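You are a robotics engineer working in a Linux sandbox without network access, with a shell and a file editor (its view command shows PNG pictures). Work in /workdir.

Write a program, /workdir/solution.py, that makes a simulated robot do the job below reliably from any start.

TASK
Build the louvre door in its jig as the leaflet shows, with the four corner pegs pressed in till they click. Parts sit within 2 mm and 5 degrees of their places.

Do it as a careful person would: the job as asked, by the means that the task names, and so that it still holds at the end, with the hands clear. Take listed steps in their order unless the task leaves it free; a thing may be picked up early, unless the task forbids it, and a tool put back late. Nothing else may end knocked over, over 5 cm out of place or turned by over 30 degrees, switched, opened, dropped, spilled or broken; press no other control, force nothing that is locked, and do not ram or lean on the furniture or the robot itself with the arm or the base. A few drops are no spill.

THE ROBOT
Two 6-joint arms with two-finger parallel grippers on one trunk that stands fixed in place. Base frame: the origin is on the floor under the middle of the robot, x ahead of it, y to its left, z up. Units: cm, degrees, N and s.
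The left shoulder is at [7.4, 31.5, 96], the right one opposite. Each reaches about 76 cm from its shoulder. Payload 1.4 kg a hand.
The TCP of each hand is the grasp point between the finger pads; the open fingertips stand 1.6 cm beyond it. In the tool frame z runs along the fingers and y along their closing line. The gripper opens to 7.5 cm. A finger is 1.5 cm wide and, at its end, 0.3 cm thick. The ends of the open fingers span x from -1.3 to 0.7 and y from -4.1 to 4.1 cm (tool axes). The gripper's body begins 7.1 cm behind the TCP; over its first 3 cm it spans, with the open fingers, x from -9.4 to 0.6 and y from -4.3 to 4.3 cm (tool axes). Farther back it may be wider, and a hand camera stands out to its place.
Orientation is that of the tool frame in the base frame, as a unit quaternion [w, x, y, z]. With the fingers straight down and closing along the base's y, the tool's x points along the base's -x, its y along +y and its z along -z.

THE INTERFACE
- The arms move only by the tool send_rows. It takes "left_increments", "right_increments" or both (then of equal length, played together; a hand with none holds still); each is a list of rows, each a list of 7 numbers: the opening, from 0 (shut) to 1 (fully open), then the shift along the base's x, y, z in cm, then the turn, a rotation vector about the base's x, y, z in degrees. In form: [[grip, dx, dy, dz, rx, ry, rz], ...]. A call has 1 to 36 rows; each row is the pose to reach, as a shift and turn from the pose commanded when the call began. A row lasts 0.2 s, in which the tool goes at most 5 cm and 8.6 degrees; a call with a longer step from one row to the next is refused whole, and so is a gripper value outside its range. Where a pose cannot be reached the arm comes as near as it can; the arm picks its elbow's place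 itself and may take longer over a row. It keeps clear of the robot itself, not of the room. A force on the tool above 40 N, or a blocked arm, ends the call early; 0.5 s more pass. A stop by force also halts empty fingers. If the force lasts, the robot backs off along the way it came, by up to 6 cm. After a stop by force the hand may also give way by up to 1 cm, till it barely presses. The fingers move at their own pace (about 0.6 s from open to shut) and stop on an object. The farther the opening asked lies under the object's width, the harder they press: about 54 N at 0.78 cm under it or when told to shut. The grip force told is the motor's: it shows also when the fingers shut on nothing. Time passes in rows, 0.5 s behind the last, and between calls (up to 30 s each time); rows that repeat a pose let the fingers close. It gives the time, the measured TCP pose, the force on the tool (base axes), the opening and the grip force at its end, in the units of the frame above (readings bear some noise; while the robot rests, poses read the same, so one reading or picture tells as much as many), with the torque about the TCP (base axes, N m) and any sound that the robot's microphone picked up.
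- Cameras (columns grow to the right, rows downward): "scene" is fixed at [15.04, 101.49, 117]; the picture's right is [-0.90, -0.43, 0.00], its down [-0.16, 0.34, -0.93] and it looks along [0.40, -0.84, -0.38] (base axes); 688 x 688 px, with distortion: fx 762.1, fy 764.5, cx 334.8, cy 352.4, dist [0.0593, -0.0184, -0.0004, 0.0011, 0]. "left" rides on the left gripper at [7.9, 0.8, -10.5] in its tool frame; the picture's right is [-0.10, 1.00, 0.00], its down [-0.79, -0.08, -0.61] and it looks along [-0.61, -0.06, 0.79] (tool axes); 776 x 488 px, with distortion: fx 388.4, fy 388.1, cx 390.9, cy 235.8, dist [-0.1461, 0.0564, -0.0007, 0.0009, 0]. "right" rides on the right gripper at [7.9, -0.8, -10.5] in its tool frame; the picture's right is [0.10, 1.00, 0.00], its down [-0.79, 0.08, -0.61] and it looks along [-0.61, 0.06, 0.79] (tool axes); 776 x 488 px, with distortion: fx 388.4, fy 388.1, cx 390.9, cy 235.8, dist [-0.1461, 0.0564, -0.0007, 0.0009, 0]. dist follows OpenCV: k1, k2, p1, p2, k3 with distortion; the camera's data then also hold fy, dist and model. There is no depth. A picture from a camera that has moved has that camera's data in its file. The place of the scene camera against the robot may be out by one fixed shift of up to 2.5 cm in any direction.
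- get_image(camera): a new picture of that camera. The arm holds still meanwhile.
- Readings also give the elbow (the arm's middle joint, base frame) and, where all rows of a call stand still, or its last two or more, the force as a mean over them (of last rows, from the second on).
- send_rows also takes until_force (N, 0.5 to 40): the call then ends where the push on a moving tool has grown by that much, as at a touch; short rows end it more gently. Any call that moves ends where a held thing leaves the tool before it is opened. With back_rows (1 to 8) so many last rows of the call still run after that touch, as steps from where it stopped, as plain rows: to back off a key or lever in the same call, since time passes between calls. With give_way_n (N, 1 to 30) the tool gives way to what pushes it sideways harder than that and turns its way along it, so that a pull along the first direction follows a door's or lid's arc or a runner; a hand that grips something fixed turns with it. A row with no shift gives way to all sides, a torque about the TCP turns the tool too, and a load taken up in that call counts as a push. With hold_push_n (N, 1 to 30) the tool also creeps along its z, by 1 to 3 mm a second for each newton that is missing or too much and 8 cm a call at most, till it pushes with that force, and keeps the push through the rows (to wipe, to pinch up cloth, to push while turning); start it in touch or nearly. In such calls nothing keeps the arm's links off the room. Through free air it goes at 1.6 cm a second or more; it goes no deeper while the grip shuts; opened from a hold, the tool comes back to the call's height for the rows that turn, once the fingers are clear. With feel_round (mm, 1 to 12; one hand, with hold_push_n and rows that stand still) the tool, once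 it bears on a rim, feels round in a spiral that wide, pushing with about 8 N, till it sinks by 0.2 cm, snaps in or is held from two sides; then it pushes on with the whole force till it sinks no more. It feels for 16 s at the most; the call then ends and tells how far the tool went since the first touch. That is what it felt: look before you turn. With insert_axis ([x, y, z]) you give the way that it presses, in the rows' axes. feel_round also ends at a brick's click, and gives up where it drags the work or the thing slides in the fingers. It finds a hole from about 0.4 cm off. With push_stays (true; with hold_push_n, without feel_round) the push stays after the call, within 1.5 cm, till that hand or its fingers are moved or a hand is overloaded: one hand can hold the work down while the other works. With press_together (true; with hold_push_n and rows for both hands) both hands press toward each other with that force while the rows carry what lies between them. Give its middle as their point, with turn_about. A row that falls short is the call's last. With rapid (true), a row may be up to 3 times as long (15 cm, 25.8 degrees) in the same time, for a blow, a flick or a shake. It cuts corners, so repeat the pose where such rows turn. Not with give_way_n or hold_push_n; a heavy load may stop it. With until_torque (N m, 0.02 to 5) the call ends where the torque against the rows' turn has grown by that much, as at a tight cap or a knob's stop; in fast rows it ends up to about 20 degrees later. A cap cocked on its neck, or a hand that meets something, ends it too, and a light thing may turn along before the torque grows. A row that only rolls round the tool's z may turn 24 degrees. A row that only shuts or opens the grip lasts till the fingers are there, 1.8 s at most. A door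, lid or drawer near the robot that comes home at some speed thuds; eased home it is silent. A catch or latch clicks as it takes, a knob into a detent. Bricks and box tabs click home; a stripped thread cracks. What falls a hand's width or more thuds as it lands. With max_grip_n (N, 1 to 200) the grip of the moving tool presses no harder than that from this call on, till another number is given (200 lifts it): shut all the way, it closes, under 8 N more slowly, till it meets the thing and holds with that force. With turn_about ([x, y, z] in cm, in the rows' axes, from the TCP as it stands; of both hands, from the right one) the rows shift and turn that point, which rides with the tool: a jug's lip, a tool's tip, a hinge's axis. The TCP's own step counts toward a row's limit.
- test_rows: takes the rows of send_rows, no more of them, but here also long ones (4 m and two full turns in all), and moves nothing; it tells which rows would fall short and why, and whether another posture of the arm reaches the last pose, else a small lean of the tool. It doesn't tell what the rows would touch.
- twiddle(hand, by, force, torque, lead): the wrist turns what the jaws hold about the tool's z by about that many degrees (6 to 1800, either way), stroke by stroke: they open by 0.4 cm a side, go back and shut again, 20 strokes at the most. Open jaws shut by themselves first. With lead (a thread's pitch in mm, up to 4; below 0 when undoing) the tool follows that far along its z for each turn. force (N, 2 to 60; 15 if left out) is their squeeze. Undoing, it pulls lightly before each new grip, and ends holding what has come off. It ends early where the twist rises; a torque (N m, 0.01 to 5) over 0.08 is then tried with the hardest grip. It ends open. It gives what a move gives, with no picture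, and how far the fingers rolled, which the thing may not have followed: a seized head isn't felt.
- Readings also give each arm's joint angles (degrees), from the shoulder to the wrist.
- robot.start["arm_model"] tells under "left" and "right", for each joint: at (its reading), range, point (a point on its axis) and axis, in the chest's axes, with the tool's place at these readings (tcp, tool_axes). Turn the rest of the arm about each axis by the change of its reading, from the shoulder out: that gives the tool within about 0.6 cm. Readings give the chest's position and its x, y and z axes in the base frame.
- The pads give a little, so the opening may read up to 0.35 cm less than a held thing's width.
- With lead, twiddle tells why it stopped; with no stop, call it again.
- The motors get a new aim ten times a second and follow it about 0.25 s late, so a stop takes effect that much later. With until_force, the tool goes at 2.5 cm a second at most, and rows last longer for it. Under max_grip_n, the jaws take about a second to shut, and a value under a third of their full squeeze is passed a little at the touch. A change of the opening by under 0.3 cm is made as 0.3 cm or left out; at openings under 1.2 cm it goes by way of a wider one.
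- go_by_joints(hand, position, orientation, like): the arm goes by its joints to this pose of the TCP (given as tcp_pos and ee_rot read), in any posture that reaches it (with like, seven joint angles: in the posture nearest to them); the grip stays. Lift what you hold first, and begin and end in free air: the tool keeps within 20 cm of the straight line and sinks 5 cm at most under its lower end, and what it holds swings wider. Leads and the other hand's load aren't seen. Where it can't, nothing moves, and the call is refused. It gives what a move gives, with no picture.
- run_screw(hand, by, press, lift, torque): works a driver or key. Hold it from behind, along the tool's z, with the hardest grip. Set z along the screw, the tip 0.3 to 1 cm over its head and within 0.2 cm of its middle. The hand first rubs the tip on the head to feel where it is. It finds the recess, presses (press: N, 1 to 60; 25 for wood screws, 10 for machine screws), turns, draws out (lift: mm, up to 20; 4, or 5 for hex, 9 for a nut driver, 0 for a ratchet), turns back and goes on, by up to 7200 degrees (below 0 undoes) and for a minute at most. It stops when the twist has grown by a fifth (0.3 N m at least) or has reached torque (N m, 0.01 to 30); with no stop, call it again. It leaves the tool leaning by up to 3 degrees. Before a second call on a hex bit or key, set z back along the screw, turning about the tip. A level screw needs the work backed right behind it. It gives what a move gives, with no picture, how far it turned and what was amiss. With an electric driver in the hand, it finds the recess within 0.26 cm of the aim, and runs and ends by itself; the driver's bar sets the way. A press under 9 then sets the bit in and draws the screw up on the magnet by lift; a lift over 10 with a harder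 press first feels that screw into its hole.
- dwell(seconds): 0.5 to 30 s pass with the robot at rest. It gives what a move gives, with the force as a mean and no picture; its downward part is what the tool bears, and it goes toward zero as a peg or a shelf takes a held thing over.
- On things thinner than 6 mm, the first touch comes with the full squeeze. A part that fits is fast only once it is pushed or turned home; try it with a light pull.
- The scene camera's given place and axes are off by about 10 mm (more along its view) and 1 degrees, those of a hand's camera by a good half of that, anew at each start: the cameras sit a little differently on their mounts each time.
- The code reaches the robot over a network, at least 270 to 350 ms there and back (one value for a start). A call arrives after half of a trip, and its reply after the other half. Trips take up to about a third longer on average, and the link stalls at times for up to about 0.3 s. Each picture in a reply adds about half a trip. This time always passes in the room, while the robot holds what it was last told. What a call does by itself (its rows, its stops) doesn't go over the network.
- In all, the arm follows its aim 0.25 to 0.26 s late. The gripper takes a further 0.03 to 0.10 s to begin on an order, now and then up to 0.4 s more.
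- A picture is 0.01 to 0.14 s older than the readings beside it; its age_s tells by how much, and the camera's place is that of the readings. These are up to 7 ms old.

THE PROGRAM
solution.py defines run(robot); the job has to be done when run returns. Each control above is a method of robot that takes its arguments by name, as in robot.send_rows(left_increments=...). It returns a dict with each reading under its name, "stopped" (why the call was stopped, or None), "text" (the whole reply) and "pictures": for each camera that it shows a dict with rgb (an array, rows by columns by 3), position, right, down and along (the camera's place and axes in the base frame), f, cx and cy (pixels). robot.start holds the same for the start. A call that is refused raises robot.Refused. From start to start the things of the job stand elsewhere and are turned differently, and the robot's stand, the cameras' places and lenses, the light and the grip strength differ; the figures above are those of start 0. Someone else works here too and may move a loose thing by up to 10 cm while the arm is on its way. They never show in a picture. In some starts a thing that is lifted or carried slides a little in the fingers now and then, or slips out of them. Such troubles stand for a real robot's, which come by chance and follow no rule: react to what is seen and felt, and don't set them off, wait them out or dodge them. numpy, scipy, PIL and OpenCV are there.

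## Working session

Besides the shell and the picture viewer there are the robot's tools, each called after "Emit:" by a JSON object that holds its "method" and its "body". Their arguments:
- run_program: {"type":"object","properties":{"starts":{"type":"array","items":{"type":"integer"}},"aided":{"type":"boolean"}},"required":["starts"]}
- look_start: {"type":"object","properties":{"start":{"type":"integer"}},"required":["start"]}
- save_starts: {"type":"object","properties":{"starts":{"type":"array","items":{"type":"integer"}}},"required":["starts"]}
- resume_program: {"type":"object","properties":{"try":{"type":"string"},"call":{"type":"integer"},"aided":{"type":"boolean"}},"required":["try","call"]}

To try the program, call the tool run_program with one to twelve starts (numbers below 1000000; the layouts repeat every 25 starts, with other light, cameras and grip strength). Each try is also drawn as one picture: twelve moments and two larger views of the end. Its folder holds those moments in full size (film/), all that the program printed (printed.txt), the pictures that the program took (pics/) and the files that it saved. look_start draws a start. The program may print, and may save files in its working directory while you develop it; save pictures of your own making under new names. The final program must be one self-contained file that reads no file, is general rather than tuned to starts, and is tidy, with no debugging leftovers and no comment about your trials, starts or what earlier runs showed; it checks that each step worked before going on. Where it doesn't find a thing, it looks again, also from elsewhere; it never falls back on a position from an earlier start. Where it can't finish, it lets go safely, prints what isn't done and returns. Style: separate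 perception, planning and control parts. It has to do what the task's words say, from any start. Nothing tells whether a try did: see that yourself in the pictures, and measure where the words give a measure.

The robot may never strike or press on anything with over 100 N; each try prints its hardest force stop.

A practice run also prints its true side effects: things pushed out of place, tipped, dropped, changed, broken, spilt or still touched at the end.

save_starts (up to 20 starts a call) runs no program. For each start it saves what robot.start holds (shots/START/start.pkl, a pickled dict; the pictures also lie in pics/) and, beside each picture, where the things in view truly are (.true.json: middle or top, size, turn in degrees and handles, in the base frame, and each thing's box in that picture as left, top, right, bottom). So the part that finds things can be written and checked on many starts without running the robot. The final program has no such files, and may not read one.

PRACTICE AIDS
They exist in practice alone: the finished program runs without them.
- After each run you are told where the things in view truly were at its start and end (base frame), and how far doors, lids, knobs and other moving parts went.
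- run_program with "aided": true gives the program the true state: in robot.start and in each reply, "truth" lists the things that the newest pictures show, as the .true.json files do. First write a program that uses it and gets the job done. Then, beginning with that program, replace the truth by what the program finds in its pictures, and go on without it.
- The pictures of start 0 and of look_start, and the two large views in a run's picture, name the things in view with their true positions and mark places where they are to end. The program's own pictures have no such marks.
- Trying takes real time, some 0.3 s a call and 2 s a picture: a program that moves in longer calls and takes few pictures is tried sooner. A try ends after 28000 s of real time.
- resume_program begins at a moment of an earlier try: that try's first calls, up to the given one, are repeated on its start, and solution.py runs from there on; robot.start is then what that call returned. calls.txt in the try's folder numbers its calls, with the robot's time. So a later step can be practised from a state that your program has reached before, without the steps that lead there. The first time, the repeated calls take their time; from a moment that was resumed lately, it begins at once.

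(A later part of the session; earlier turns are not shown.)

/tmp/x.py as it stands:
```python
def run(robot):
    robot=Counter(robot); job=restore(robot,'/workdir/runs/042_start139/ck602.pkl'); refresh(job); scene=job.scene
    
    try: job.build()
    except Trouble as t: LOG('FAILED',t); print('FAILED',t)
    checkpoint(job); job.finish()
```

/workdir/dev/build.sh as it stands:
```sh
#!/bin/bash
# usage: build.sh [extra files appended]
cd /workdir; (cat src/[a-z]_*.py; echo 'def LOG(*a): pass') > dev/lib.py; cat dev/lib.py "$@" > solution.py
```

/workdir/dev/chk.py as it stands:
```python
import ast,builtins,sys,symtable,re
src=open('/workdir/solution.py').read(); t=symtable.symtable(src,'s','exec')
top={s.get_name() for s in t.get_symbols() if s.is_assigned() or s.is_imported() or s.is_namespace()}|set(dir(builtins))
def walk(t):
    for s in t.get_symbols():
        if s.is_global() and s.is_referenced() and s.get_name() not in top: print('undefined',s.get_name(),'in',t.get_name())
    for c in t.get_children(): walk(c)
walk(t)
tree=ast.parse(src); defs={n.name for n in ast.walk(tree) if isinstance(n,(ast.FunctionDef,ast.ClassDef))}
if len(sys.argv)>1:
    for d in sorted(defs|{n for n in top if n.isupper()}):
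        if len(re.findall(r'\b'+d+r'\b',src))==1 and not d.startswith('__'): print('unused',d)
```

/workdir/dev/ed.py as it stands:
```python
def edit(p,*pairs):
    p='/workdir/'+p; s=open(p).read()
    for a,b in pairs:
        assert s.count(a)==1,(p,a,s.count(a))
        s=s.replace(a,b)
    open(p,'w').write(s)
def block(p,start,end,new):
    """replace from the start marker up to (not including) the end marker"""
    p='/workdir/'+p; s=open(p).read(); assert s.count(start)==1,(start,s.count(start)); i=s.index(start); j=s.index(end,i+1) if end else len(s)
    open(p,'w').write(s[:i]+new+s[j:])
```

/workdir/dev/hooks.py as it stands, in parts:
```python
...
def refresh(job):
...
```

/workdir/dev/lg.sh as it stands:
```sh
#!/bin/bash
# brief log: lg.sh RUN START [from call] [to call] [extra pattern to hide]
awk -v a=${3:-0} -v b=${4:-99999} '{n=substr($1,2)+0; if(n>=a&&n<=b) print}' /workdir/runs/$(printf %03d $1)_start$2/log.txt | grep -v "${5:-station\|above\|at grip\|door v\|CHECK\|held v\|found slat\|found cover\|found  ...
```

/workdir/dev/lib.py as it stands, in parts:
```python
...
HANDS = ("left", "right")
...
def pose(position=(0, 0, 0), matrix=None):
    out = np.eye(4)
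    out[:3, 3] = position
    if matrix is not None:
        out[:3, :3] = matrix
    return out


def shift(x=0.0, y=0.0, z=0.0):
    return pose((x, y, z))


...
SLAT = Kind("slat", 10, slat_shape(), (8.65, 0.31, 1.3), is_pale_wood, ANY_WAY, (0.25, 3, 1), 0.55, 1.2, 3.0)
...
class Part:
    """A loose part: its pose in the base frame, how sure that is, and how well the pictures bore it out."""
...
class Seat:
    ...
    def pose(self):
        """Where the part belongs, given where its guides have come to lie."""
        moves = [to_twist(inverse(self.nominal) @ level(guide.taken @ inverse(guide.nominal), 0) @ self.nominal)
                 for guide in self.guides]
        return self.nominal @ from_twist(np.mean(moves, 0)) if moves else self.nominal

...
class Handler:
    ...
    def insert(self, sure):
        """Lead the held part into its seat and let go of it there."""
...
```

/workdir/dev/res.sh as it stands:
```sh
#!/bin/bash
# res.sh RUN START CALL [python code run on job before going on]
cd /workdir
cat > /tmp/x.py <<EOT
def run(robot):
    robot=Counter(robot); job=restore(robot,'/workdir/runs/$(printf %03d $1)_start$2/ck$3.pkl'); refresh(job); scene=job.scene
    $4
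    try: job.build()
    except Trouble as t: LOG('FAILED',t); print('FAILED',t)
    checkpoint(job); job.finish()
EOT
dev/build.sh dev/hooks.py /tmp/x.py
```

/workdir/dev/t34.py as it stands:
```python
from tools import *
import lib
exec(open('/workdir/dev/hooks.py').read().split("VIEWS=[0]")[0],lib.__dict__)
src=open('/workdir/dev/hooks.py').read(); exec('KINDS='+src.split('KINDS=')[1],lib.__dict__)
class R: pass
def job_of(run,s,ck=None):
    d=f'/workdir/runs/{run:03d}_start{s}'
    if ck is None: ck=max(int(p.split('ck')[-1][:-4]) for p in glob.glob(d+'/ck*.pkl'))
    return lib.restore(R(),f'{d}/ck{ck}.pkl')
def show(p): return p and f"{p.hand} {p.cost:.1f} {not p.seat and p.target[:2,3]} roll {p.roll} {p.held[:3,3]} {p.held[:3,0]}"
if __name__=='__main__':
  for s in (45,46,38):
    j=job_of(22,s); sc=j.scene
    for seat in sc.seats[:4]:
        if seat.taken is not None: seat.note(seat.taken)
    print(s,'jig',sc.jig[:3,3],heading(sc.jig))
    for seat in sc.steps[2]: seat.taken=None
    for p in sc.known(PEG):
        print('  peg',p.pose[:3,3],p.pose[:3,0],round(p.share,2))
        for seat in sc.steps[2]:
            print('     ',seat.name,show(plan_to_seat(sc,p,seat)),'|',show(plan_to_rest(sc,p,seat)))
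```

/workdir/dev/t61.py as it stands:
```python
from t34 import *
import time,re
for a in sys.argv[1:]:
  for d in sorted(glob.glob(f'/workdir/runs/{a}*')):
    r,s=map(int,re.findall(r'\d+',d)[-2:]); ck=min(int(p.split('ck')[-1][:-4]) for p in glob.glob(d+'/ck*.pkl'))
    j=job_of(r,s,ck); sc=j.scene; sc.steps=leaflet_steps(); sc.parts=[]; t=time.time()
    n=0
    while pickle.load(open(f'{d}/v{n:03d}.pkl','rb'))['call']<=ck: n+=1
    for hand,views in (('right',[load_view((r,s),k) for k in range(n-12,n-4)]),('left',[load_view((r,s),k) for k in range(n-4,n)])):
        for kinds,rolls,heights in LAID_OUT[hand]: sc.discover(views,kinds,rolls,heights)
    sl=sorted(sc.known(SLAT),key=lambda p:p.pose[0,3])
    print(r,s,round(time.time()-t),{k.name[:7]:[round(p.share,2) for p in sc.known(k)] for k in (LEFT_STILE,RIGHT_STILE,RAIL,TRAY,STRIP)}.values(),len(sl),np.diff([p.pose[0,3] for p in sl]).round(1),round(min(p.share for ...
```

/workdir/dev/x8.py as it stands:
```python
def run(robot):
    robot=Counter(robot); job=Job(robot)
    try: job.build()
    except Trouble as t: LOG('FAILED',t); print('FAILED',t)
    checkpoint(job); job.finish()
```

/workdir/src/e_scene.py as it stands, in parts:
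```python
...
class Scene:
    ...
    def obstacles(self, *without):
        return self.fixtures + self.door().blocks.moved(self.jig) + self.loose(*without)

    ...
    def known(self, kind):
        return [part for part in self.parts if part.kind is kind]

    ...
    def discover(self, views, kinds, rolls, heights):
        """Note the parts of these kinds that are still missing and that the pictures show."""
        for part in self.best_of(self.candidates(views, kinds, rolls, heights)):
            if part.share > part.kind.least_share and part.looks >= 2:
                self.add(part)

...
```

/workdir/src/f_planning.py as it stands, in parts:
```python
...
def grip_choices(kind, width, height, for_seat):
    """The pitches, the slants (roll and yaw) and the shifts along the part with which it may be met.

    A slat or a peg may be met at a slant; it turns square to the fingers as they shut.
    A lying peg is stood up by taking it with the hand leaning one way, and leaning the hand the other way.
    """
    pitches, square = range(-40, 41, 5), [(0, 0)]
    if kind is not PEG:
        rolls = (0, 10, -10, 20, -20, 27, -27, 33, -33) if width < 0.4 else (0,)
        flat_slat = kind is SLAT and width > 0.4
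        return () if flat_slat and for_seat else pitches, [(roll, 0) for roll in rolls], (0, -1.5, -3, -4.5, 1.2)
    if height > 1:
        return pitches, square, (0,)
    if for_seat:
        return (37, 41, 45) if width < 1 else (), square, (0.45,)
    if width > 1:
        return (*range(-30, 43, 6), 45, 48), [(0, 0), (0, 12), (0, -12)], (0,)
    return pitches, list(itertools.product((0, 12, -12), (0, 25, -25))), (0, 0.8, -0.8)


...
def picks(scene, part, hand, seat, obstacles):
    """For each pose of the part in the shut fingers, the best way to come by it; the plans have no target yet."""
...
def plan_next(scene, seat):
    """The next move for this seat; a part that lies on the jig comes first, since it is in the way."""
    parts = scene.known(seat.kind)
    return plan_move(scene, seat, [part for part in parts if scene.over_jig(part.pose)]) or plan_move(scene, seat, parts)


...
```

```bash
cd /workdir/dev && (timeout 550 python3 t61.py 042 > /tmp/o1 2>&1 &); timeout 550 python3 t61.py 041 > /tmp/o2 2>&1; sleep 20; cat /tmp/o1 /tmp/o2 | cut -c1-220
```

```text
42 139 21 dict_values([[np.float64(0.91)], [np.float64(0.94)], [np.float64(0.92), np.float64(0.92)], [np.float64(0.98)], [np.float64(0.84), np.float64(0.79)]]) 10 [3.1 3.1 3.1 3.1 3.1 3.1 3.1 3.1 3.1] 0.73 tilt 4
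42 140 16 dict_values([[np.float64(0.93)], [np.float64(0.92)], [np.float64(0.92), np.float64(0.93)], [np.float64(0.97)], [np.float64(0.79), np.float64(0.78)]]) 10 [3.1 3.1 3.  3.2 3.1 3.1 3.1 3.1 3.1] 0.67 tilt 3
42 153 12 dict_values([[np.float64(0.91)], [np.float64(0.95)], [np.float64(0.95), np.float64(0.94)], [np.float64(0.99)], [np.float64(0.8), np.float64(0.76)]]) 10 [3.1 3.1 3.1 3.1 3.1 3.1 3.2 3.1 3.1] 0.71 tilt 1
42 157 15 dict_values([[np.float64(0.93)], [np.float64(0.95)], [np.float64(0.98), np.float64(0.94)], [np.float64(0.98)], [np.float64(0.85), np.float64(0.81)]]) 10 [3.1 3.1 3.1 3.2 3.1 3.1 3.1 3.1 3.2] 0.7 tilt 1
42 158 15 dict_values([[np.float64(0.93)], [np.float64(0.95)], [np.float64(0.93), np.float64(0.94)], [np.float64(0.98)], [np.float64(0.86), np.float64(0.87)]]) 10 [3.1 3.1 3.1 3.1 3.1 3.  3.1 3.1 3.1] 0.71 tilt 1

     [ 37.62 -23.11  76.25] x [-1.    0.09 -0.01] tilt 1 share 0.98 looks 3 merit 249
     [ 37.62 -23.12  76.27] x [-1.    0.09 -0.01] tilt 1 share 0.98 looks 3 merit 249
     [39.22 -4.5  79.07] x [-1.    0.02 -0.02] tilt 125 share 0.62 looks 2 merit 82
     [48.17  4.08 80.23] x [ 0.01  1.   -0.01] tilt 5 share 0.58 looks 2 merit 46
     [ 37.69 -23.08  76.34] x [-1.    0.08 -0.  ] tilt 111 share 0.57 looks 3 merit 46
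41 132 23 dict_values([[np.float64(0.86)], [np.float64(0.95)], [np.float64(0.91), np.float64(0.91)], [np.float64(0.97)], [np.float64(0.82), np.float64(0.82)]]) 10 [3.1 3.1 3.1 3.1 3.1 3.1 3.  3.2 3.1] 0.69 tilt 1
41 135 23 dict_values([[np.float64(0.9)], [np.float64(0.91)], [np.float64(0.96), np.float64(0.97)], [np.float64(0.98)], [np.float64(0.75), np.float64(0.76)]]) 10 [3.1 3.2 3.1 3.  3.1 3.1 3.2 3.1 3.1] 0.65 tilt 1
41 136 14 dict_values([[np.float64(0.92)], [np.float64(0.95)], [np.float64(0.93), np.float64(0.95)], [np.float64(0.99)], [np.float64(0.89), np.float64(0.8)]]) 10 [3.1 3.1 3.1 3.1 3.1 3.1 3.1 3.1 3.1] 0.71 tilt 1
41 137 16 dict_values([[np.float64(0.91)], [np.float64(0.94)], [np.float64(0.92), np.float64(0.95)], [np.float64(0.99)], [np.float64(0.85), np.float64(0.84)]]) 9 [3.1 3.1 3.1 3.1 3.1 3.1 3.1 3.1] 0.69 tilt 2
41 138 30 dict_values([[np.float64(0.87)], [np.float64(0.92)], [np.float64(0.91), np.float64(0.9)], [np.float64(0.96)], [np.float64(0.78), np.float64(0.74)]]) 10 [3.1 3.1 3.1 3.1 3.1 3.1 3.1 3.1 3.1] 0.63 tilt 1
```

```bash
cd /workdir && grep -c "found slat" runs/041_start137/log.txt; dev/lg.sh 42 158 800 905 NOTHING | head -70; ls runs/042_start158/ck*
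```

```text
10
[802] door v180 n=861 s=0.89 [-0.1 -0.02 0.02 0.08 0.1 0.13]
[802] in seat [(58, 0.97), (71, 0.96)]
[802] RESULT slat 7 v180 (58, 0.97, ([-0.02, -0.01, -0.02, 0.11, 0.06, -0.07]), (0.01))
[802] CHECKPOINT
[802] == slat 8 left cost 1.3 to seat [22.13 39.83 76.6 ] roll 0 held [-2.83 0. 2.62] [-0.97 -0. 0.26]
[805] either 87 0.80 93 0.84 gain 8 [-0.04 -0.5 -0.22 -0.32 0.29 0.8 ]
[805] part v181 87 0.8 [-0.3 -0.49 -0.05 -0.46 0.3 0.74]
[808] at grip [-0. -0.05 -0.02 -0.29 -0.13 -0.12]
[811] STOP 811 stopped in row 6 (left hand): the held thing left the tool; the commanded pose is now the measured one
[812] LOST a slat was lost [27.42 37.38 86.62]
[818] found slat [44.21 29.4 78.15] yaw -1 tilt 2 share 0.61
[818] == slat 8 left cost 0.3 to seat [44.21 29.4 78.15] roll 0 held [-3. -0. 1.5] [-1. -0. -0.09]
[820] either 37 0.24 32 0.65 gain 54 [-2.03 -1.99 0.05 -0.1 0.84 -1.26]
[820] part v185 32 0.65 [-2.03 -1.99 0.05 -0.1 0.84 -1.26]
[823] at grip [ 0.1 -0.01 -0.08 0.22 0.07 -0.1 ]
[824] width 0.00
[826] LOST a slat was lost [42.16 27.43 78.26]
[832] found slat [39.62 26.59 78.01] yaw -1 tilt 1 share 0.61
[832] == slat 8 left cost 1.9 to seat [39.62 26.59 78.01] roll 0 held [-2.92 0. 2.32] [-0.98 -0. 0.17]
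[834] either 50 0.48 66 0.52 gain 13 [ 4.57 -0.11 -0.21 -0.44 0.02 0.18]
[834] part v189 66 0.52 [ 4.57 -0.11 -0.21 -0.44 0.02 0.18]
[837] at grip [-0.1 0.03 0.05 -0.18 0.01 -0.07]
[838] width 0.00
[840] LOST a slat was lost [44.19 26.39 77.76]
[846] found slat [44.04 16.44 80.92] yaw 89 tilt 4 share 0.60
[846] == slat 8 left cost 0.3 to seat [44.04 16.44 80.92] roll 0 held [-3. 0. 1.5] [ 1. -0. 0.09]
[848] either 65 0.52 79 0.54 gain 9 [ 0.12 0.41 -0.6 0.56 -0.34 0.08]
[848] part v193 65 0.52 [ 0.79 -0.34 -0.05 0.27 -0.02 0.21]
[851] at grip [ 0.03 -0. -0.11 0.14 0.04 0.2 ]
[852] width 0.00
[854] LOST a slat was lost [44.39 17.23 80.84]
[860] found slat [42.67 13.75 80.65] yaw 89 tilt 3 share 0.56
[860] == slat 8 left cost 0.7 to seat [42.67 13.75 80.65] roll 0 held [-2.97 -0. 1.1 ] [-0.97 0. -0.26]
[862] either 80 0.70 83 0.73 gain 5 [-2.05 -0.31 -0.1 -0.39 0.01 -0.11]
[862] part v197 80 0.7 [-0.11 -0.31 -0.01 -0.37 -0.02 0.04]
[864] at grip [ 0.09 0.04 -0.14 -0.15 0.25 0.09]
[865] width 0.00
[867] LOST a slat was lost [42.99 13.64 80.65]
[873] found slat [42.57 13.23 80.53] yaw 89 tilt 2 share 0.56
[873] == slat 8 left cost 0.6 to seat [42.57 13.23 80.53] roll 0 held [-2.99 -0. 1.3 ] [ 0.98 -0. 0.17]
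[875] either 81 0.54 84 0.74 gain 26 [ 2.14 -0.11 -0.04 -0.02 0.04 -0.12]
[875] part v201 84 0.74 [ 2.14 -0.11 -0.04 -0.02 0.04 -0.12]
[878] at grip [ 0.09 -0.01 -0.01 0.24 0.01 0.15]
[879] width 0.00
[881] LOST a slat was lost [42.72 15.37 80.5 ]
[887] found slat [37.75 0.66 77.22] yaw -0 tilt 89 share 0.59
[887] == slat 8 left cost 5.8 to seat [19.04 39.38 76.52] roll 20 held [-2.93 -0.24 2.28] [-0.98 -0. 0.17]
[890] either 72 0.85 74 0.86 gain 3 [-0.17 -0.4 -0.16 -0.03 -0.13 0.83]
[890] part v205 72 0.85 [-0.24 -0.42 -0.1 -0.1 -0.09 0.83]
[892] at grip [-0.17 -0.03 -0.01 0. 0.06 0.19]
[893] light width 0.72 [-0.15 -0.02 0.12 -0.12 0.17 -0.03]
[898] STOP 898 stopped in row 7 (left hand): the held thing left the tool; the commanded pose is now the measured one
[899] LOST a slat was lost [35.16 21.35 87.83]
[905] found slat [46.51 13.57 80.68] yaw 90 tilt 4 share 0.57
[905] == slat 8 left cost 1.1 to seat [46.51 13.57 80.68] roll 0 held [-2.99 0. 1.3 ] [-0.98 -0. -0.17]
runs/042_start158/ck1092.pkl
runs/042_start158/ck123.pkl
runs/042_start158/ck151.pkl
runs/042_start158/ck199.pkl
runs/042_start158/ck231.pkl
runs/042_start158/ck342.pkl
runs/042_start158/ck407.pkl
runs/042_start158/ck469.pkl
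runs/042_start158/ck53.pkl
runs/042_start158/ck530.pkl
runs/042_start158/ck592.pkl
runs/042_start158/ck621.pkl
runs/042_start158/ck651.pkl
runs/042_start158/ck680.pkl
runs/042_start158/ck711.pkl
runs/042_start158/ck738.pkl
runs/042_start158/ck765.pkl
runs/042_start158/ck802.pkl
```

```bash
cd /workdir && dev/res.sh 42 158 802 "[(a.note(robot.start), setattr(a,'aim',a.reading), setattr(a,'lead',np.zeros(6)), setattr(a,'opening',a.width)) for a in job.rig.arms.values()]; scene.parts=[p for p in scene.parts if np.linalg.norm(p.pose[:3,3]-(22.13,39.83,76.6))>0.3]; LOADS[0]=scene; job.scout.search(SLAT,np.array([27.42,37.38,86.6]))"; tail -8 solution.py | cut -c1-150
```

```text
    if not hasattr(sc,'vacated'): sc.vacated={LEFT_STILE:shift(job.scout.first_jig[0,3],job.scout.first_jig[1,3]-19.5,76.3)}
    for p in sc.parts: p.sought=False
def run(robot):
    robot=Counter(robot); job=restore(robot,'/workdir/runs/042_start158/ck802.pkl'); refresh(job); scene=job.scene
    [(a.note(robot.start), setattr(a,'aim',a.reading), setattr(a,'lead',np.zeros(6)), setattr(a,'opening',a.width)) for a in job.rig.arms.values()]; s
    try: job.build()
    except Trouble as t: LOG('FAILED',t); print('FAILED',t)
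    checkpoint(job); job.finish()
```

Emit:
{"method": "resume_program", "body": {"try": "042_start158", "call": 812, "aided": true}}

```text
start 158: the program ran to its end; ended at 2458 s after 334 calls; force stops 0; side effects: none; picture: runs/044_start158/film.png
truly, at the start (base frame, cm): louvre jig middle [32.5, 14.0, 75.8], turned -90.0 degrees; left slotted stile middle [32.2, -4.8, 76.3], turned -90.0 degrees; lapped rail middle [32.3, -17.8, 76.3], turned 0.0 degrees; cover strip middle [21.7, 61.1, 74.9], turned -81.0 degrees; right slotted stile middle [32.2, -11.2, 76.3], turned -90.0 degrees; lapped rail middle [32.3, -24.2, 76.3], turned 0.0 degrees; cover strip middle [31.1, 53.0, 76.0], turned -82.0 degrees; louvre slat middle [18.8, 39.3, 76.4], turned -82.0 degrees; louvre slat middle [21.9, 39.8, 76.4], turned -82.0 degrees; louvre slat middle [25.0, 40.2, 76.4], turned -82.0 degrees; louvre slat middle [28.1, 40.6, 76.4], turned -82.0 degrees; louvre slat middle [31.1, 41.0, 76.4], turned -82.0 degrees; louvre slat middle [34.2, 41.4, 76.4], turned -82.0 degrees; louvre slat middle [37.3, 41.8, 76.4], turned -82.0 degrees; louvre slat middle [40.3, 42.2, 76.4], turned -82.0 degrees; louvre slat middle [43.4, 42.6, 76.4], turned -82.0 degrees
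truly, at the end (base frame, cm): louvre jig middle [40.4, 13.6, 75.8], turned -91.0 degrees; left slotted stile middle [40.5, 23.4, 78.0], turned -91.0 degrees; lapped rail middle [27.7, 13.8, 78.0], turned 89.0 degrees; cover strip middle [21.7, 61.1, 74.9], turned -81.0 degrees; right slotted stile middle [40.3, 3.9, 78.0], turned -91.0 degrees; lapped rail middle [53.1, 13.5, 78.0], turned -91.0 degrees; cover strip middle [31.3, 53.0, 76.0], turned -82.0 degrees; louvre slat middle [19.7, 38.1, 76.1], turned -80.0 degrees; louvre slat middle [35.4, 13.7, 78.2], turned 89.0 degrees; louvre slat middle [31.4, 13.8, 78.2], turned 89.0 degrees; louvre slat middle [49.4, 13.4, 78.2], turned 89.0 degrees; louvre slat middle [47.4, 13.5, 78.2], turned 89.0 degrees; louvre slat middle [45.4, 13.6, 78.2], turned 89.0 degrees; louvre slat middle [43.4, 13.5, 78.2], turned 89.0 degrees; louvre slat middle [41.4, 13.7, 78.2], turned 89.0 degrees; louvre slat middle [39.4, 13.6, 78.2], turned 89.0 degrees
FAILED there is no slat in reach
```

```bash
cd /workdir && dev/lg.sh 44 158 0 2000 "station\|above\|door v\|CHECK\|either" | head -150
```

```text
[812] close slat [26.89 36.05 76.1 ] 0.78 261 -> [26.82 36.01 76.19] [ 0.14 0.99 -0.09] 0.79 190 [3, 4]
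[812] found slat [26.82 36.01 76.19] yaw 82 tilt 84 share 0.79
[812] == slat 8 left cost 5.8 to seat [19.04 39.38 76.52] roll 20 held [-2.93 -0.24 2.28] [-0.98 -0. 0.17]
[815] part v5 61 0.92 [-0.31 -0.48 -0.11 -0.11 -0.04 0.57]
[817] at grip [-0.07 0.07 -0.08 -0.78 -0.08 0.2 ]
[818] light width 0.65 [ 0. 0. -0.09 -0.57 0.12 -0.27]
[822] STOP 822 stopped in row 4 (left hand): the held thing left the tool; the commanded pose is now the measured one
[823] LOST a slat was lost [22.78 38.22 86.87]
[833] close slat [19.9 37.99 76.1 ] 0.73 158 -> [19.9 37.74 76.02] [-0.16 0.99 -0. ] 0.75 109 [9, 10]
[833] found slat [19.9 37.74 76.02] yaw 99 tilt 88 share 0.75
[833] == slat 8 left cost 6.8 to hand [26.82 36.01 76.19] roll 0 held [-2.97 0. 1.13] [-1. -0. -0.09]
[835] part v11 142 0.87 [-0.16 -0.06 0.14 -0.13 -0.03 -0. ]
[838] at grip [ 0.03 -0.2 -0.03 0.11 0. 0.24]
[840] == hand over 4.2 [36.04 -4.25 96.66] [ 0.48 -0.7 -0.52] [ 0.09 0.61 -0.79] held [-2.71 0. 2.91] [ 0.94 -0. -0.34]
[845] held v13 n=60 s=0.92 [-0.02 -0.01 0.01 0.15 -0.09 0.18] 
[848] part v14 92 0.68 [ 0.31 0.01 0.1 5.32 -0.64 1.05]
[850] part v15 105 0.71 [ 0.03 -0.04 -0.06 -0.22 0.52 -0.03]
[852] at grip [ 0.09 0.03 0.12 0.21 -0.08 -0.05]
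[861] held v17 n=58 s=0.78 [-0. -0.01 -0. -0.3 0.12 -0.02] 
[873] strained v18 n=631 s=0.84 [ 0.16 -0.24 -0.02 0.01 -0.15 -0.21]
[873] DEPTH slat 8 0.0 0.08
[879] in seat [(82, 0.95), (81, 0.95)]
[879] RESULT slat 8 v20 (82, 0.95, ([-0.03, -0.01, -0.02, -0.23, 0.03, 0.07]), (0.03))
[898] close slat [19.88 37.98 76.06] 0.73 154 -> [19.86 37.9 76.06] [-0.16 0.99 0. ] 0.78 120 [28, 29]
[898] found slat [19.86 37.9 76.06] yaw 99 tilt 88 share 0.78
[898] TROUBLE there is no slat in reach
[916] close slat [19.89 37.99 76.08] 0.76 169 -> [19.86 37.92 76.14] [-0.16 0.99 0. ] 0.83 133 [37, 38]
[916] found slat [19.86 37.92 76.14] yaw 99 tilt 88 share 0.83
[916] TROUBLE there is no slat in reach
[924] found slat [38.54 48.22 76.35] yaw 8 tilt 3 share 0.57
[924] == slat 9 left cost 0.3 to seat [38.54 48.22 76.35] roll 0 held [-3. 0. 1.5] [-1. 0. -0.09]
[926] part v43 58 0.49 [-0.89 0.02 -0.16 -1.09 0.09 -0.08]
[926] LOST a slat was lost [38.54 48.22 76.35]
[936] close slat [34.49 36.77 77.01] 0.63 126 -> [32.81 36.72 77.13] [0.99 0.14 0.01] 0.53 45 [47, 48]
[941] close slat [19.35 37.67 75.49] 0.71 75 -> [19.8 37.99 76.15] [-0.17 0.99 -0.01] 0.8 135 [49, 50]
[941] found slat [19.8 37.99 76.15] yaw 100 tilt 89 share 0.80
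[959] close slat [32.51 36.57 77.1 ] 0.61 126 -> [32.39 36.08 76.29] [ 0.99 0.13 -0.01] 0.5 28 [58, 59]
[964] close slat [19.28 37.61 75.4 ] 0.72 78 -> [19.84 37.97 76.15] [-0.17 0.99 0. ] 0.8 127 [60, 61]
[964] found slat [19.84 37.97 76.15] yaw 100 tilt 88 share 0.80
[964] TROUBLE there is no slat in reach
[972] found slat [38.47 48.16 76.33] yaw 8 tilt 2 share 0.56
[972] == slat 9 left cost 0.3 to seat [38.47 48.16 76.33] roll 0 held [-3. 0. 1.5] [-1. 0. -0.09]
[974] part v66 61 0.51 [-0.88 0.11 -0.1 -0.37 0.1 -0.01]
[977] at grip [ 0.06 -0.07 -0.12 -0.07 0.02 0.05]
[978] width 0.00
[980] LOST a slat was lost [37.58 48.15 76.24]
[990] close slat [32.56 35.95 75.82] 0.6 107 -> [29.91 35.21 74.96] [0.99 0.15 0.03] 0.5 33 [70, 71]
[994] close slat [36.79 47.48 75.85] 0.56 77 -> [36.9 47.22 75.66] [0.99 0.14 0. ] 0.55 63 [72, 73]
[998] close slat [19.1 37.32 75.07] 0.72 77 -> [19.84 38.05 76.14] [-0.16 0.99 -0.01] 0.76 125 [74, 75]
[998] found slat [19.84 38.05 76.14] yaw 99 tilt 89 share 0.76
[1016] close slat [32.59 36.14 75.99] 0.62 119 -> [32.66 35.7 75.73] [ 0.99 0.14 -0. ] 0.53 51 [83, 84]
[1021] close slat [38.84 25.15 77.14] 0.66 93 -> [38.84 25.16 77.11] [ 1. -0.02 0. ] 0.52 20 [85, 86]
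[1025] close slat [19.71 38.05 75.92] 0.72 80 -> [19.82 37.84 75.98] [-0.17 0.99 0.02] 0.81 131 [87, 88]
[1025] found slat [19.82 37.84 75.98] yaw 100 tilt 87 share 0.81
[1025] TROUBLE there is no slat in reach
[1033] found slat [38.59 48.17 76.18] yaw 8 tilt 2 share 0.57
[1033] == slat 9 left cost 1.9 to seat [38.59 48.17 76.18] roll 0 held [-2.94 0. 0.9 ] [-0.94 -0. -0.34]
[1035] part v93 67 0.55 [-2.32 -0.39 -0.02 -1.48 -0.11 0.16]
[1038] at grip [ 0.06 0.09 -0.14 0.06 0.01 0.07]
[1039] width 0.00
[1041] LOST a slat was lost [36.34 47.46 76.15]
[1052] close slat [34.68 26.93 79.49] 0.59 103 -> [34.98 26.18 80.06] [-1. 0.02 -0.06] 0.06 -90 [97, 98]
[1056] close slat [32.02 36.27 77.01] 0.6 101 -> [32.49 36.63 77.25] [0.98 0.19 0.07] 0.48 19 [99, 100]
[1060] close slat [36.74 47.42 75.74] 0.58 89 -> [37.11 47.98 76.44] [ 0.99 0.14 -0. ] 0.59 76 [101, 102]
[1064] close slat [19.64 37.8 75.71] 0.69 88 -> [19.82 38.11 76.16] [-0.16 0.99 -0.01] 0.73 111 [103, 104]
[1064] found slat [19.82 38.11 76.16] yaw 99 tilt 89 share 0.73
[1072] found slat [38.64 47.99 75.95] yaw 8 tilt 2 share 0.58
[1072] == slat 9 left cost 2.2 to seat [38.64 47.99 75.95] roll 0 held [-2.92 -0. 2.32] [-0.98 -0. 0.17]
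[1074] part v109 51 0.47 [-1.28 0.28 -0.13 0.1 0.09 0.3 ]
[1074] LOST a slat was lost [38.64 47.99 75.95]
[1084] close slat [32.6 36.04 75.96] 0.62 121 -> [32.75 35.6 75.03] [ 0.99 0.14 -0.01] 0.44 -4 [113, 114]
[1089] close slat [19.21 37.47 75.2 ] 0.72 78 -> [19.79 38.15 76.24] [-0.16 0.99 -0.02] 0.76 120 [115, 116]
[1089] found slat [19.79 38.15 76.24] yaw 99 tilt 87 share 0.76
[1107] close slat [32.66 36.1 75.96] 0.63 125 -> [32.75 35.67 75.7 ] [ 0.99 0.14 -0. ] 0.56 61 [124, 125]
[1112] close slat [19.35 37.71 75.51] 0.72 78 -> [19.83 38.06 76.16] [-0.16 0.99 0. ] 0.79 129 [126, 127]
[1112] found slat [19.83 38.06 76.16] yaw 99 tilt 88 share 0.79
[1112] TROUBLE there is no slat in reach
[1130] close slat [32.58 36.13 76.05] 0.61 117 -> [32.72 35.75 75.93] [0.99 0.14 0. ] 0.54 49 [135, 136]
[1135] close slat [19.25 37.53 75.24] 0.73 82 -> [19.78 38.09 76.22] [-0.17 0.99 0. ] 0.74 117 [137, 138]
[1135] found slat [19.78 38.09 76.22] yaw 100 tilt 89 share 0.74
[1135] TROUBLE there is no slat in reach
[1135] FAILED there is no slat in reach
```

View /workdir/runs/044_start158/film.png

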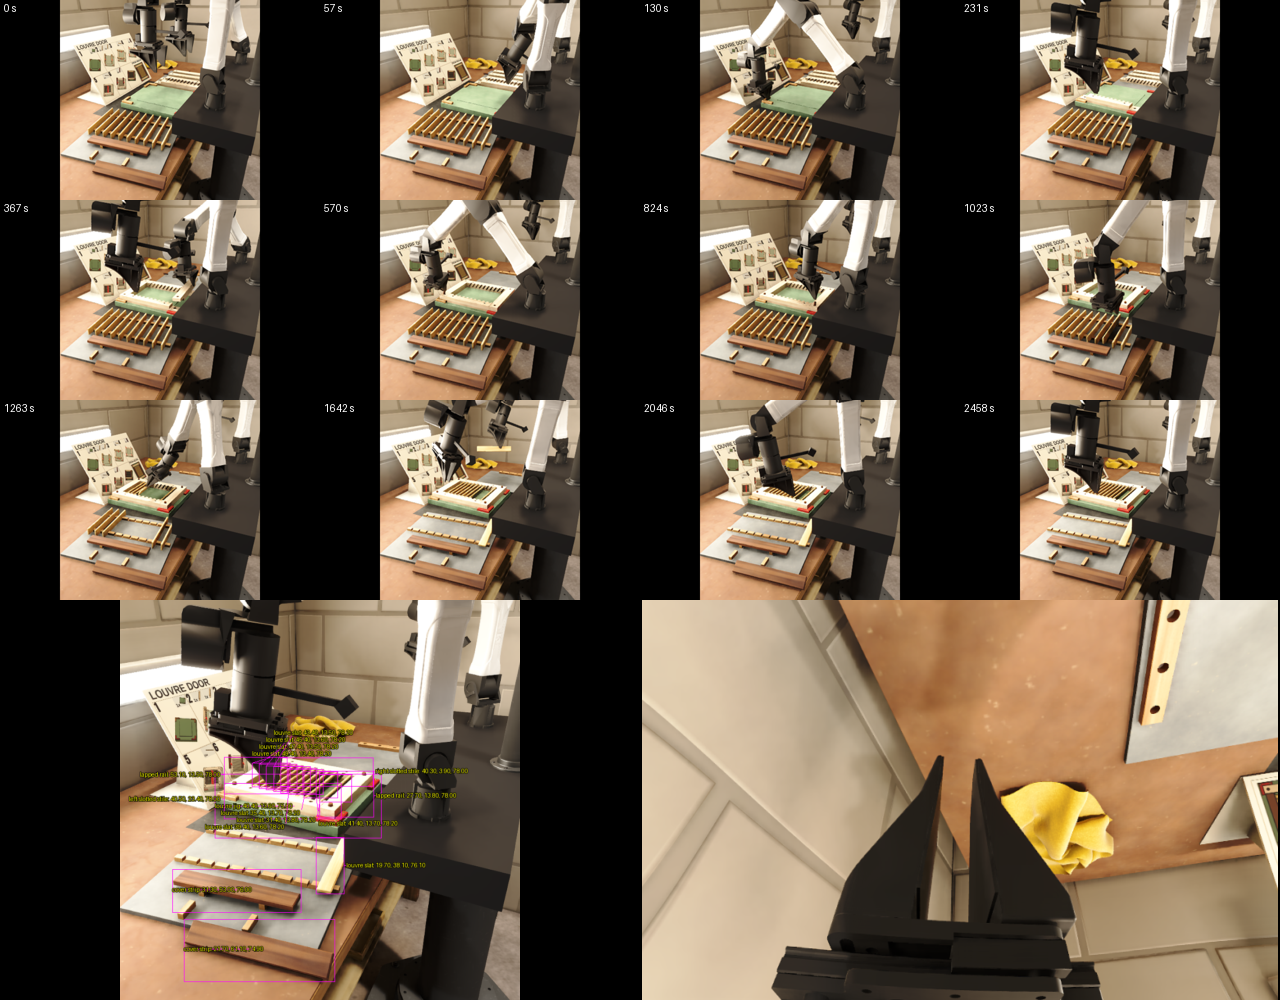

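```bash
cd /workdir && cat > /tmp/e.py <<'EOF'
import sys; sys.path.insert(0,'/workdir/dev')
from ed import *
edit('src/f_planning.py',
('''        flat_slat = kind is SLAT and width > 0.4
        return () if flat_slat and for_seat else pitches, [(roll, 0) for roll in rolls], (0, -1.5, -3, -4.5, 1.2)
''','''        if kind is SLAT and width > 0.4:
            return () if for_seat else pitches, [(0, 0), (6, 0), (-6, 0)], (0, -1.5, -3, -6, -9, 1.2, 3.5)
        return pitches, [(roll, 0) for roll in rolls], (0, -1.5, -3, -4.5, 1.2)
'''))
edit('src/e_scene.py',
('''            if part.share > part.kind.least_share and part.looks >= 2:''','''            if part.share > part.kind.least_share + 0.05 and part.looks >= 2:'''))
EOF
python3 /tmp/e.py && dev/build.sh && cd dev && cat > t77.py <<'EOF'
from t34 import *
j=job_of(44,158); lib.refresh(j); sc=j.scene; lib.LOG=print
seat=[s for s in sc.seats if not s.done][0]; print(seat.name,[(p.kind.name,p.pose[:3,3]) for p in sc.parts])
p=sc.known(SLAT)[0]
for dx in (0,-1,-2):
    q=lib.Part(SLAT,shift(dx)@p.pose,None); t=time.time()
    for h in HANDS:
        o=sorted(picks(sc,q,h,None,sc.obstacles(p)),key=lambda o:o[0].cost); print(dx,h,len(o),[(round(a.cost,1),a.roll,a.held[:3,3].round(1),a.held[2,0].round(2)) for a,_ in o[:4]])
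t=time.time(); r=plan_next(sc,seat); print(r and (r.cost,r.hand,r.held[:3,3]),time.time()-t)
EOF
python3 t77.py
```

```text
slat 9 [('tray', array([ 32.07, -29.76,  75.2 ])), ('cover strip', array([31.25, 53.  , 76.63])), ('cover strip', array([21.97, 61.47, 75.79])), ('slat', array([19.78, 38.09, 76.22]))]
0 left 2 [(np.float64(40.1), np.int64(-6), array([5.6, 0. , 3.8]), np.float64(0.34)), (np.float64(40.6), np.int64(-6), array([5.8, 0. , 3.2]), np.float64(0.26))]
0 right 1 [(np.float64(17.1), np.int64(6), array([-4.8, -0. ,  6. ]), np.float64(0.64))]
-1 left 0 []
-1 right 0 []
-2 left 0 []
-2 right 0 []
(np.float64(20.587314085435477), 'right', array([-4.8 , -0.02,  5.99])) 1.6497747898101807
```

```bash
cd /workdir && dev/build.sh dev/hooks.py dev/x8.py && python3 dev/chk.py; rm -rf /tmp/src_045; cp -r src /tmp/src_045
```

```text
(no output)
```

Emit:
{"method": "run_program", "body": {"starts": [152,182,166,167,168], "aided": true}}

```text
start 152: the program ran to its end; ended at 1020 s after 533 calls; force stops 0; side effects: none; picture: runs/045_start152/film.png
truly, at the start (base frame, cm): louvre jig middle [47.5, 14.0, 75.8], turned -90.0 degrees; left slotted stile middle [47.5, -5.5, 76.3], turned -90.0 degrees; lapped rail middle [47.5, -18.5, 76.3], turned 0.0 degrees; cover strip middle [44.8, 59.7, 76.0], turned -85.0 degrees; right slotted stile middle [47.5, -11.9, 76.3], turned -90.0 degrees; lapped rail middle [47.5, -24.9, 76.3], turned 0.0 degrees; cover strip middle [45.4, 54.0, 76.0], turned -85.0 degrees; louvre slat middle [32.6, 40.8, 76.4], turned -85.0 degrees; louvre slat middle [35.7, 41.1, 76.4], turned -85.0 degrees; louvre slat middle [38.8, 41.4, 76.4], turned -85.0 degrees; louvre slat middle [41.9, 41.7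, 76.4], turned -85.0 degrees; louvre slat middle [45.0, 42.0, 76.4], turned -85.0 degrees; louvre slat middle [48.1, 42.3, 76.4], turned -85.0 degrees; louvre slat middle [51.2, 42.6, 76.4], turned -85.0 degrees; louvre slat middle [54.2, 42.8, 76.4], turned -85.0 degrees; louvre slat middle [57.3, 43.1, 76.4], turned -85.0 degrees
truly, at the end (base frame, cm): louvre jig middle [41.1, 13.7, 75.8], turned -90.0 degrees; left slotted stile middle [41.1, 23.4, 78.0], turned -90.0 degrees; lapped rail middle [28.3, 13.7, 78.0], turned 90.0 degrees; cover strip middle [44.8, 59.7, 76.0], turned -85.0 degrees; right slotted stile middle [41.1, 4.0, 78.0], turned -90.0 degrees; lapped rail middle [53.7, 13.7, 78.0], turned -90.0 degrees; cover strip middle [45.4, 54.0, 76.0], turned -85.0 degrees; louvre slat middle [32.6, 40.8, 76.4], turned -85.0 degrees; louvre slat middle [35.7, 41.1, 76.4], turned -85.0 degrees; louvre slat middle [38.8, 41.4, 76.4], turned -85.0 degrees; louvre slat middle [41.9, 41.7, 76.4], turned -85.0 degrees; louvre slat middle [45.0, 42.0, 76.4], turned -85.0 degrees; louvre slat middle [48.1, 42.3, 76.4], turned -85.0 degrees; louvre slat middle [51.2, 42.6, 76.4], turned -85.0 degrees; louvre slat middle [54.2, 42.8, 76.4], turned -85.0 degrees; louvre slat middle [57.3, 43.1, 76.4], turned -85.0 degrees
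FAILED the arm was stopped on its way

start 182: the program ran to its end; ended at 1540 s after 711 calls; force stops 0; side effects: lv peg3 on the floor; picture: runs/045_start182/film.png
truly, at the start (base frame, cm): louvre jig middle [47.5, 14.0, 75.8], turned -90.0 degrees; left slotted stile middle [46.6, -5.2, 76.3], turned -89.0 degrees; lapped rail middle [57.9, -17.6, 76.3], turned -1.0 degrees; cover strip middle [47.7, 56.2, 76.0], turned 86.0 degrees; right slotted stile middle [46.7, -11.6, 76.3], turned -89.0 degrees; lapped rail middle [46.8, -24.6, 76.3], turned 1.0 degrees; cover strip middle [48.4, 51.0, 76.0], turned -92.0 degrees; louvre slat middle [34.0, 39.6, 76.4], turned -92.0 degrees; louvre slat middle [37.1, 39.5, 76.4], turned -92.0 degrees; louvre slat middle [40.2, 39.4, 76.4], turned -92.0 degrees; louvre slat middle [43.3, 39.3, 76.4], turned -92.0 degrees; louvre slat middle [46.4, 39.2, 76.4], turned -92.0 degrees; louvre slat middle [49.5, 39.1, 76.4], turned -92.0 degrees; louvre slat middle [52.6, 39.0, 76.4], turned -92.0 degrees; louvre slat middle [55.7, 38.9, 76.4], turned -92.0 degrees; louvre slat middle [58.8, 38.8, 76.4], turned -92.0 degrees
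truly, at the end (base frame, cm): louvre jig middle [40.9, 13.9, 75.8], turned -90.0 degrees; left slotted stile middle [40.8, 23.6, 78.0], turned -90.0 degrees; lapped rail middle [28.1, 13.9, 78.0], turned 90.0 degrees; cover strip middle [47.7, 56.2, 76.0], turned 86.0 degrees; right slotted stile middle [40.9, 4.2, 78.0], turned -90.0 degrees; lapped rail middle [53.5, 14.0, 78.0], turned -90.0 degrees; cover strip middle [48.4, 51.0, 76.0], turned -92.0 degrees; louvre slat middle [34.0, 39.6, 76.4], turned -92.0 degrees; louvre slat middle [37.1, 39.5, 76.4], turned -92.0 degrees; louvre slat middle [40.2, 39.4, 76.4], turned -92.0 degrees; louvre slat middle [43.3, 39.3, 76.4], turned -92.0 degrees; louvre slat middle [46.4, 39.2, 76.4], turned -92.0 degrees; louvre slat middle [49.5, 39.1, 76.4], turned -92.0 degrees; louvre slat middle [52.6, 39.0, 76.4], turned -92.0 degrees; louvre slat middle [55.7, 38.9, 76.4], turned -92.0 degrees; louvre slat middle [58.8, 38.8, 76.4], turned -92.0 degrees
FAILED the arm was stopped on its way

start 166: the program ran to its end; ended at 1535 s after 839 calls; force stops 0; side effects: none; picture: runs/045_start166/film.png
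truly, at the start (base frame, cm): louvre jig middle [37.5, 14.0, 75.8], turned -90.0 degrees; left slotted stile middle [34.9, -5.3, 76.3], turned -89.0 degrees; lapped rail middle [35.0, -18.3, 76.3], turned 1.0 degrees; cover strip middle [37.0, 59.7, 76.0], turned -94.0 degrees; right slotted stile middle [34.9, -11.7, 76.3], turned -89.0 degrees; lapped rail middle [44.1, -23.7, 76.3], turned -178.0 degrees; cover strip middle [36.6, 53.9, 76.0], turned -94.0 degrees; louvre slat middle [21.8, 43.0, 76.4], turned -94.0 degrees; louvre slat middle [24.9, 42.8, 76.4], turned -94.0 degrees; louvre slat middle [28.0, 42.6, 76.4], turned -94.0 degrees; louvre slat middle [31.1, 42.4, 76.4], turned -94.0 degrees; louvre slat middle [34.1, 42.1, 76.4], turned -94.0 degrees; louvre slat middle [37.2, 41.9, 76.4], turned -94.0 degrees; louvre slat middle [40.3, 41.7, 76.4], turned -94.0 degrees; louvre slat middle [43.4, 41.5, 76.4], turned -94.0 degrees; louvre slat middle [46.5, 41.2, 76.4], turned -94.0 degrees
truly, at the end (base frame, cm): louvre jig middle [40.7, 13.9, 75.8], turned -90.0 degrees; left slotted stile middle [40.6, 23.6, 78.0], turned -90.0 degrees; lapped rail middle [53.4, 13.9, 78.0], turned -90.0 degrees; cover strip middle [40.7, 4.2, 79.4], turned -90.0 degrees; right slotted stile middle [40.7, 4.2, 78.0], turned -90.0 degrees; lapped rail middle [28.0, 13.9, 78.0], turned -90.0 degrees; cover strip middle [40.6, 23.6, 79.4], turned -90.0 degrees; louvre slat middle [33.7, 13.9, 78.2], turned 90.0 degrees; louvre slat middle [31.7, 13.9, 78.2], turned 90.0 degrees; louvre slat middle [49.7, 13.9, 78.2], turned 90.0 degrees; louvre slat middle [47.7, 14.0, 78.2], turned 90.0 degrees; louvre slat middle [45.7, 14.0, 78.2], turned 90.0 degrees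; louvre slat middle [43.7, 13.9, 78.2], turned 90.0 degrees; louvre slat middle [41.7, 14.0, 78.2], turned 90.0 degrees; louvre slat middle [39.7, 13.9, 78.2], turned 90.0 degrees; louvre slat middle [37.7, 13.9, 78.2], turned 90.0 degrees

start 167: the program ran to its end; ended at 1861 s after 965 calls; force stops 0; side effects: none; picture: runs/045_start167/film.png
truly, at the start (base frame, cm): louvre jig middle [32.5, 14.0, 75.8], turned -90.0 degrees; left slotted stile middle [32.4, -6.2, 76.3], turned -88.0 degrees; lapped rail middle [32.8, -19.1, 76.3], turned 2.0 degrees; cover strip middle [32.3, 59.9, 76.0], turned -95.0 degrees; right slotted stile middle [32.6, -12.5, 76.3], turned -88.0 degrees; lapped rail middle [33.0, -25.5, 76.3], turned 2.0 degrees; cover strip middle [31.8, 54.2, 76.0], turned -95.0 degrees; louvre slat middle [16.8, 43.5, 76.4], turned -95.0 degrees; louvre slat middle [19.9, 43.3, 76.4], turned -95.0 degrees; louvre slat middle [23.0, 43.0, 76.4], turned -95.0 degrees; louvre slat middle [26.1, 42.7, 76.4], turned -95.0 degrees; louvre slat middle [29.2, 42.4, 76.4], turned -95.0 degrees; louvre slat middle [32.3, 42.2, 76.4], turned -95.0 degrees; louvre slat middle [35.4, 41.9, 76.4], turned -95.0 degrees; louvre slat middle [38.4, 41.6, 76.4], turned -95.0 degrees; louvre slat middle [41.5, 41.3, 76.4], turned -95.0 degrees
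truly, at the end (base frame, cm): louvre jig middle [41.3, 13.4, 75.8], turned -90.0 degrees; left slotted stile middle [41.2, 23.2, 78.0], turned -90.0 degrees; lapped rail middle [28.6, 13.3, 78.0], turned 90.0 degrees; cover strip middle [32.3, 59.9, 76.0], turned -95.0 degrees; right slotted stile middle [41.4, 3.7, 78.0], turned -90.0 degrees; lapped rail middle [54.0, 13.5, 78.0], turned -90.0 degrees; cover strip middle [31.8, 54.2, 76.0], turned -95.0 degrees; louvre slat middle [16.7, 41.8, 76.4], turned -95.0 degrees; louvre slat middle [36.3, 13.4, 78.2], turned 90.0 degrees; louvre slat middle [38.3, 13.5, 78.2], turned 90.0 degrees; louvre slat middle [32.3, 13.4, 78.2], turned 90.0 degrees; louvre slat middle [50.3, 13.5, 78.2], turned 90.0 degrees; louvre slat middle [48.3, 13.5, 78.2], turned 90.0 degrees; louvre slat middle [44.3, 13.5, 78.2], turned 90.0 degrees; louvre slat middle [42.3, 13.4, 78.2], turned 90.0 degrees; louvre slat middle [40.3, 13.4, 78.2], turned 90.0 degrees
FAILED there is no slat in reach

start 168: the program ran to its end; ended at 1615 s after 922 calls; force stops 0; side effects: none; picture: runs/045_start168/film.png
truly, at the start (base frame, cm): louvre jig middle [52.5, -1.0, 75.8], turned -90.0 degrees; left slotted stile middle [52.5, -21.5, 76.3], turned -89.0 degrees; lapped rail middle [52.8, -34.5, 76.3], turned 1.0 degrees; cover strip middle [52.5, 42.8, 76.0], turned -95.0 degrees; right slotted stile middle [52.6, -27.9, 76.3], turned -89.0 degrees; lapped rail middle [52.9, -40.9, 76.3], turned 1.0 degrees; cover strip middle [52.0, 37.0, 76.0], turned -95.0 degrees; louvre slat middle [37.0, 26.4, 76.4], turned -95.0 degrees; louvre slat middle [40.1, 26.1, 76.4], turned -95.0 degrees; louvre slat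 middle [43.2, 25.8, 76.4], turned -95.0 degrees; louvre slat middle [46.3, 25.6, 76.4], turned -95.0 degrees; louvre slat middle [49.4, 25.3, 76.4], turned -95.0 degrees; louvre slat middle [52.5, 25.0, 76.4], turned -95.0 degrees; louvre slat middle [55.5, 24.8, 76.4], turned -95.0 degrees; louvre slat middle [58.6, 24.5, 76.4], turned -95.0 degrees; louvre slat middle [61.7, 24.2, 76.4], turned -95.0 degrees
truly, at the end (base frame, cm): louvre jig middle [44.3, -1.3, 75.7], turned -90.0 degrees; left slotted stile middle [44.4, 8.4, 77.9], turned -90.0 degrees; lapped rail middle [57.0, -1.4, 78.0], turned 90.0 degrees; cover strip middle [44.3, -11.1, 79.3], turned -90.0 degrees; right slotted stile middle [44.3, -11.1, 77.9], turned -90.0 degrees; lapped rail middle [31.6, -1.3, 77.8], turned 90.0 degrees; cover strip middle [44.4, 8.4, 79.3], turned -90.0 degrees; louvre slat middle [35.3, -1.3, 78.0], turned -90.0 degrees; louvre slat middle [53.3, -1.4, 78.1], turned -90.0 degrees; louvre slat middle [51.3, -1.4, 78.1], turned -90.0 degrees; louvre slat middle [49.3, -1.4, 78.1], turned -90.0 degrees; louvre slat middle [47.3, -1.4, 78.1], turned -90.0 degrees; louvre slat middle [45.3, -1.3, 78.1], turned -90.0 degrees; louvre slat middle [43.3, -1.3, 78.1], turned -90.0 degrees; louvre slat middle [41.3, -1.3, 78.0], turned -90.0 degrees; louvre slat middle [39.3, -1.3, 78.0], turned 90.0 degrees
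```

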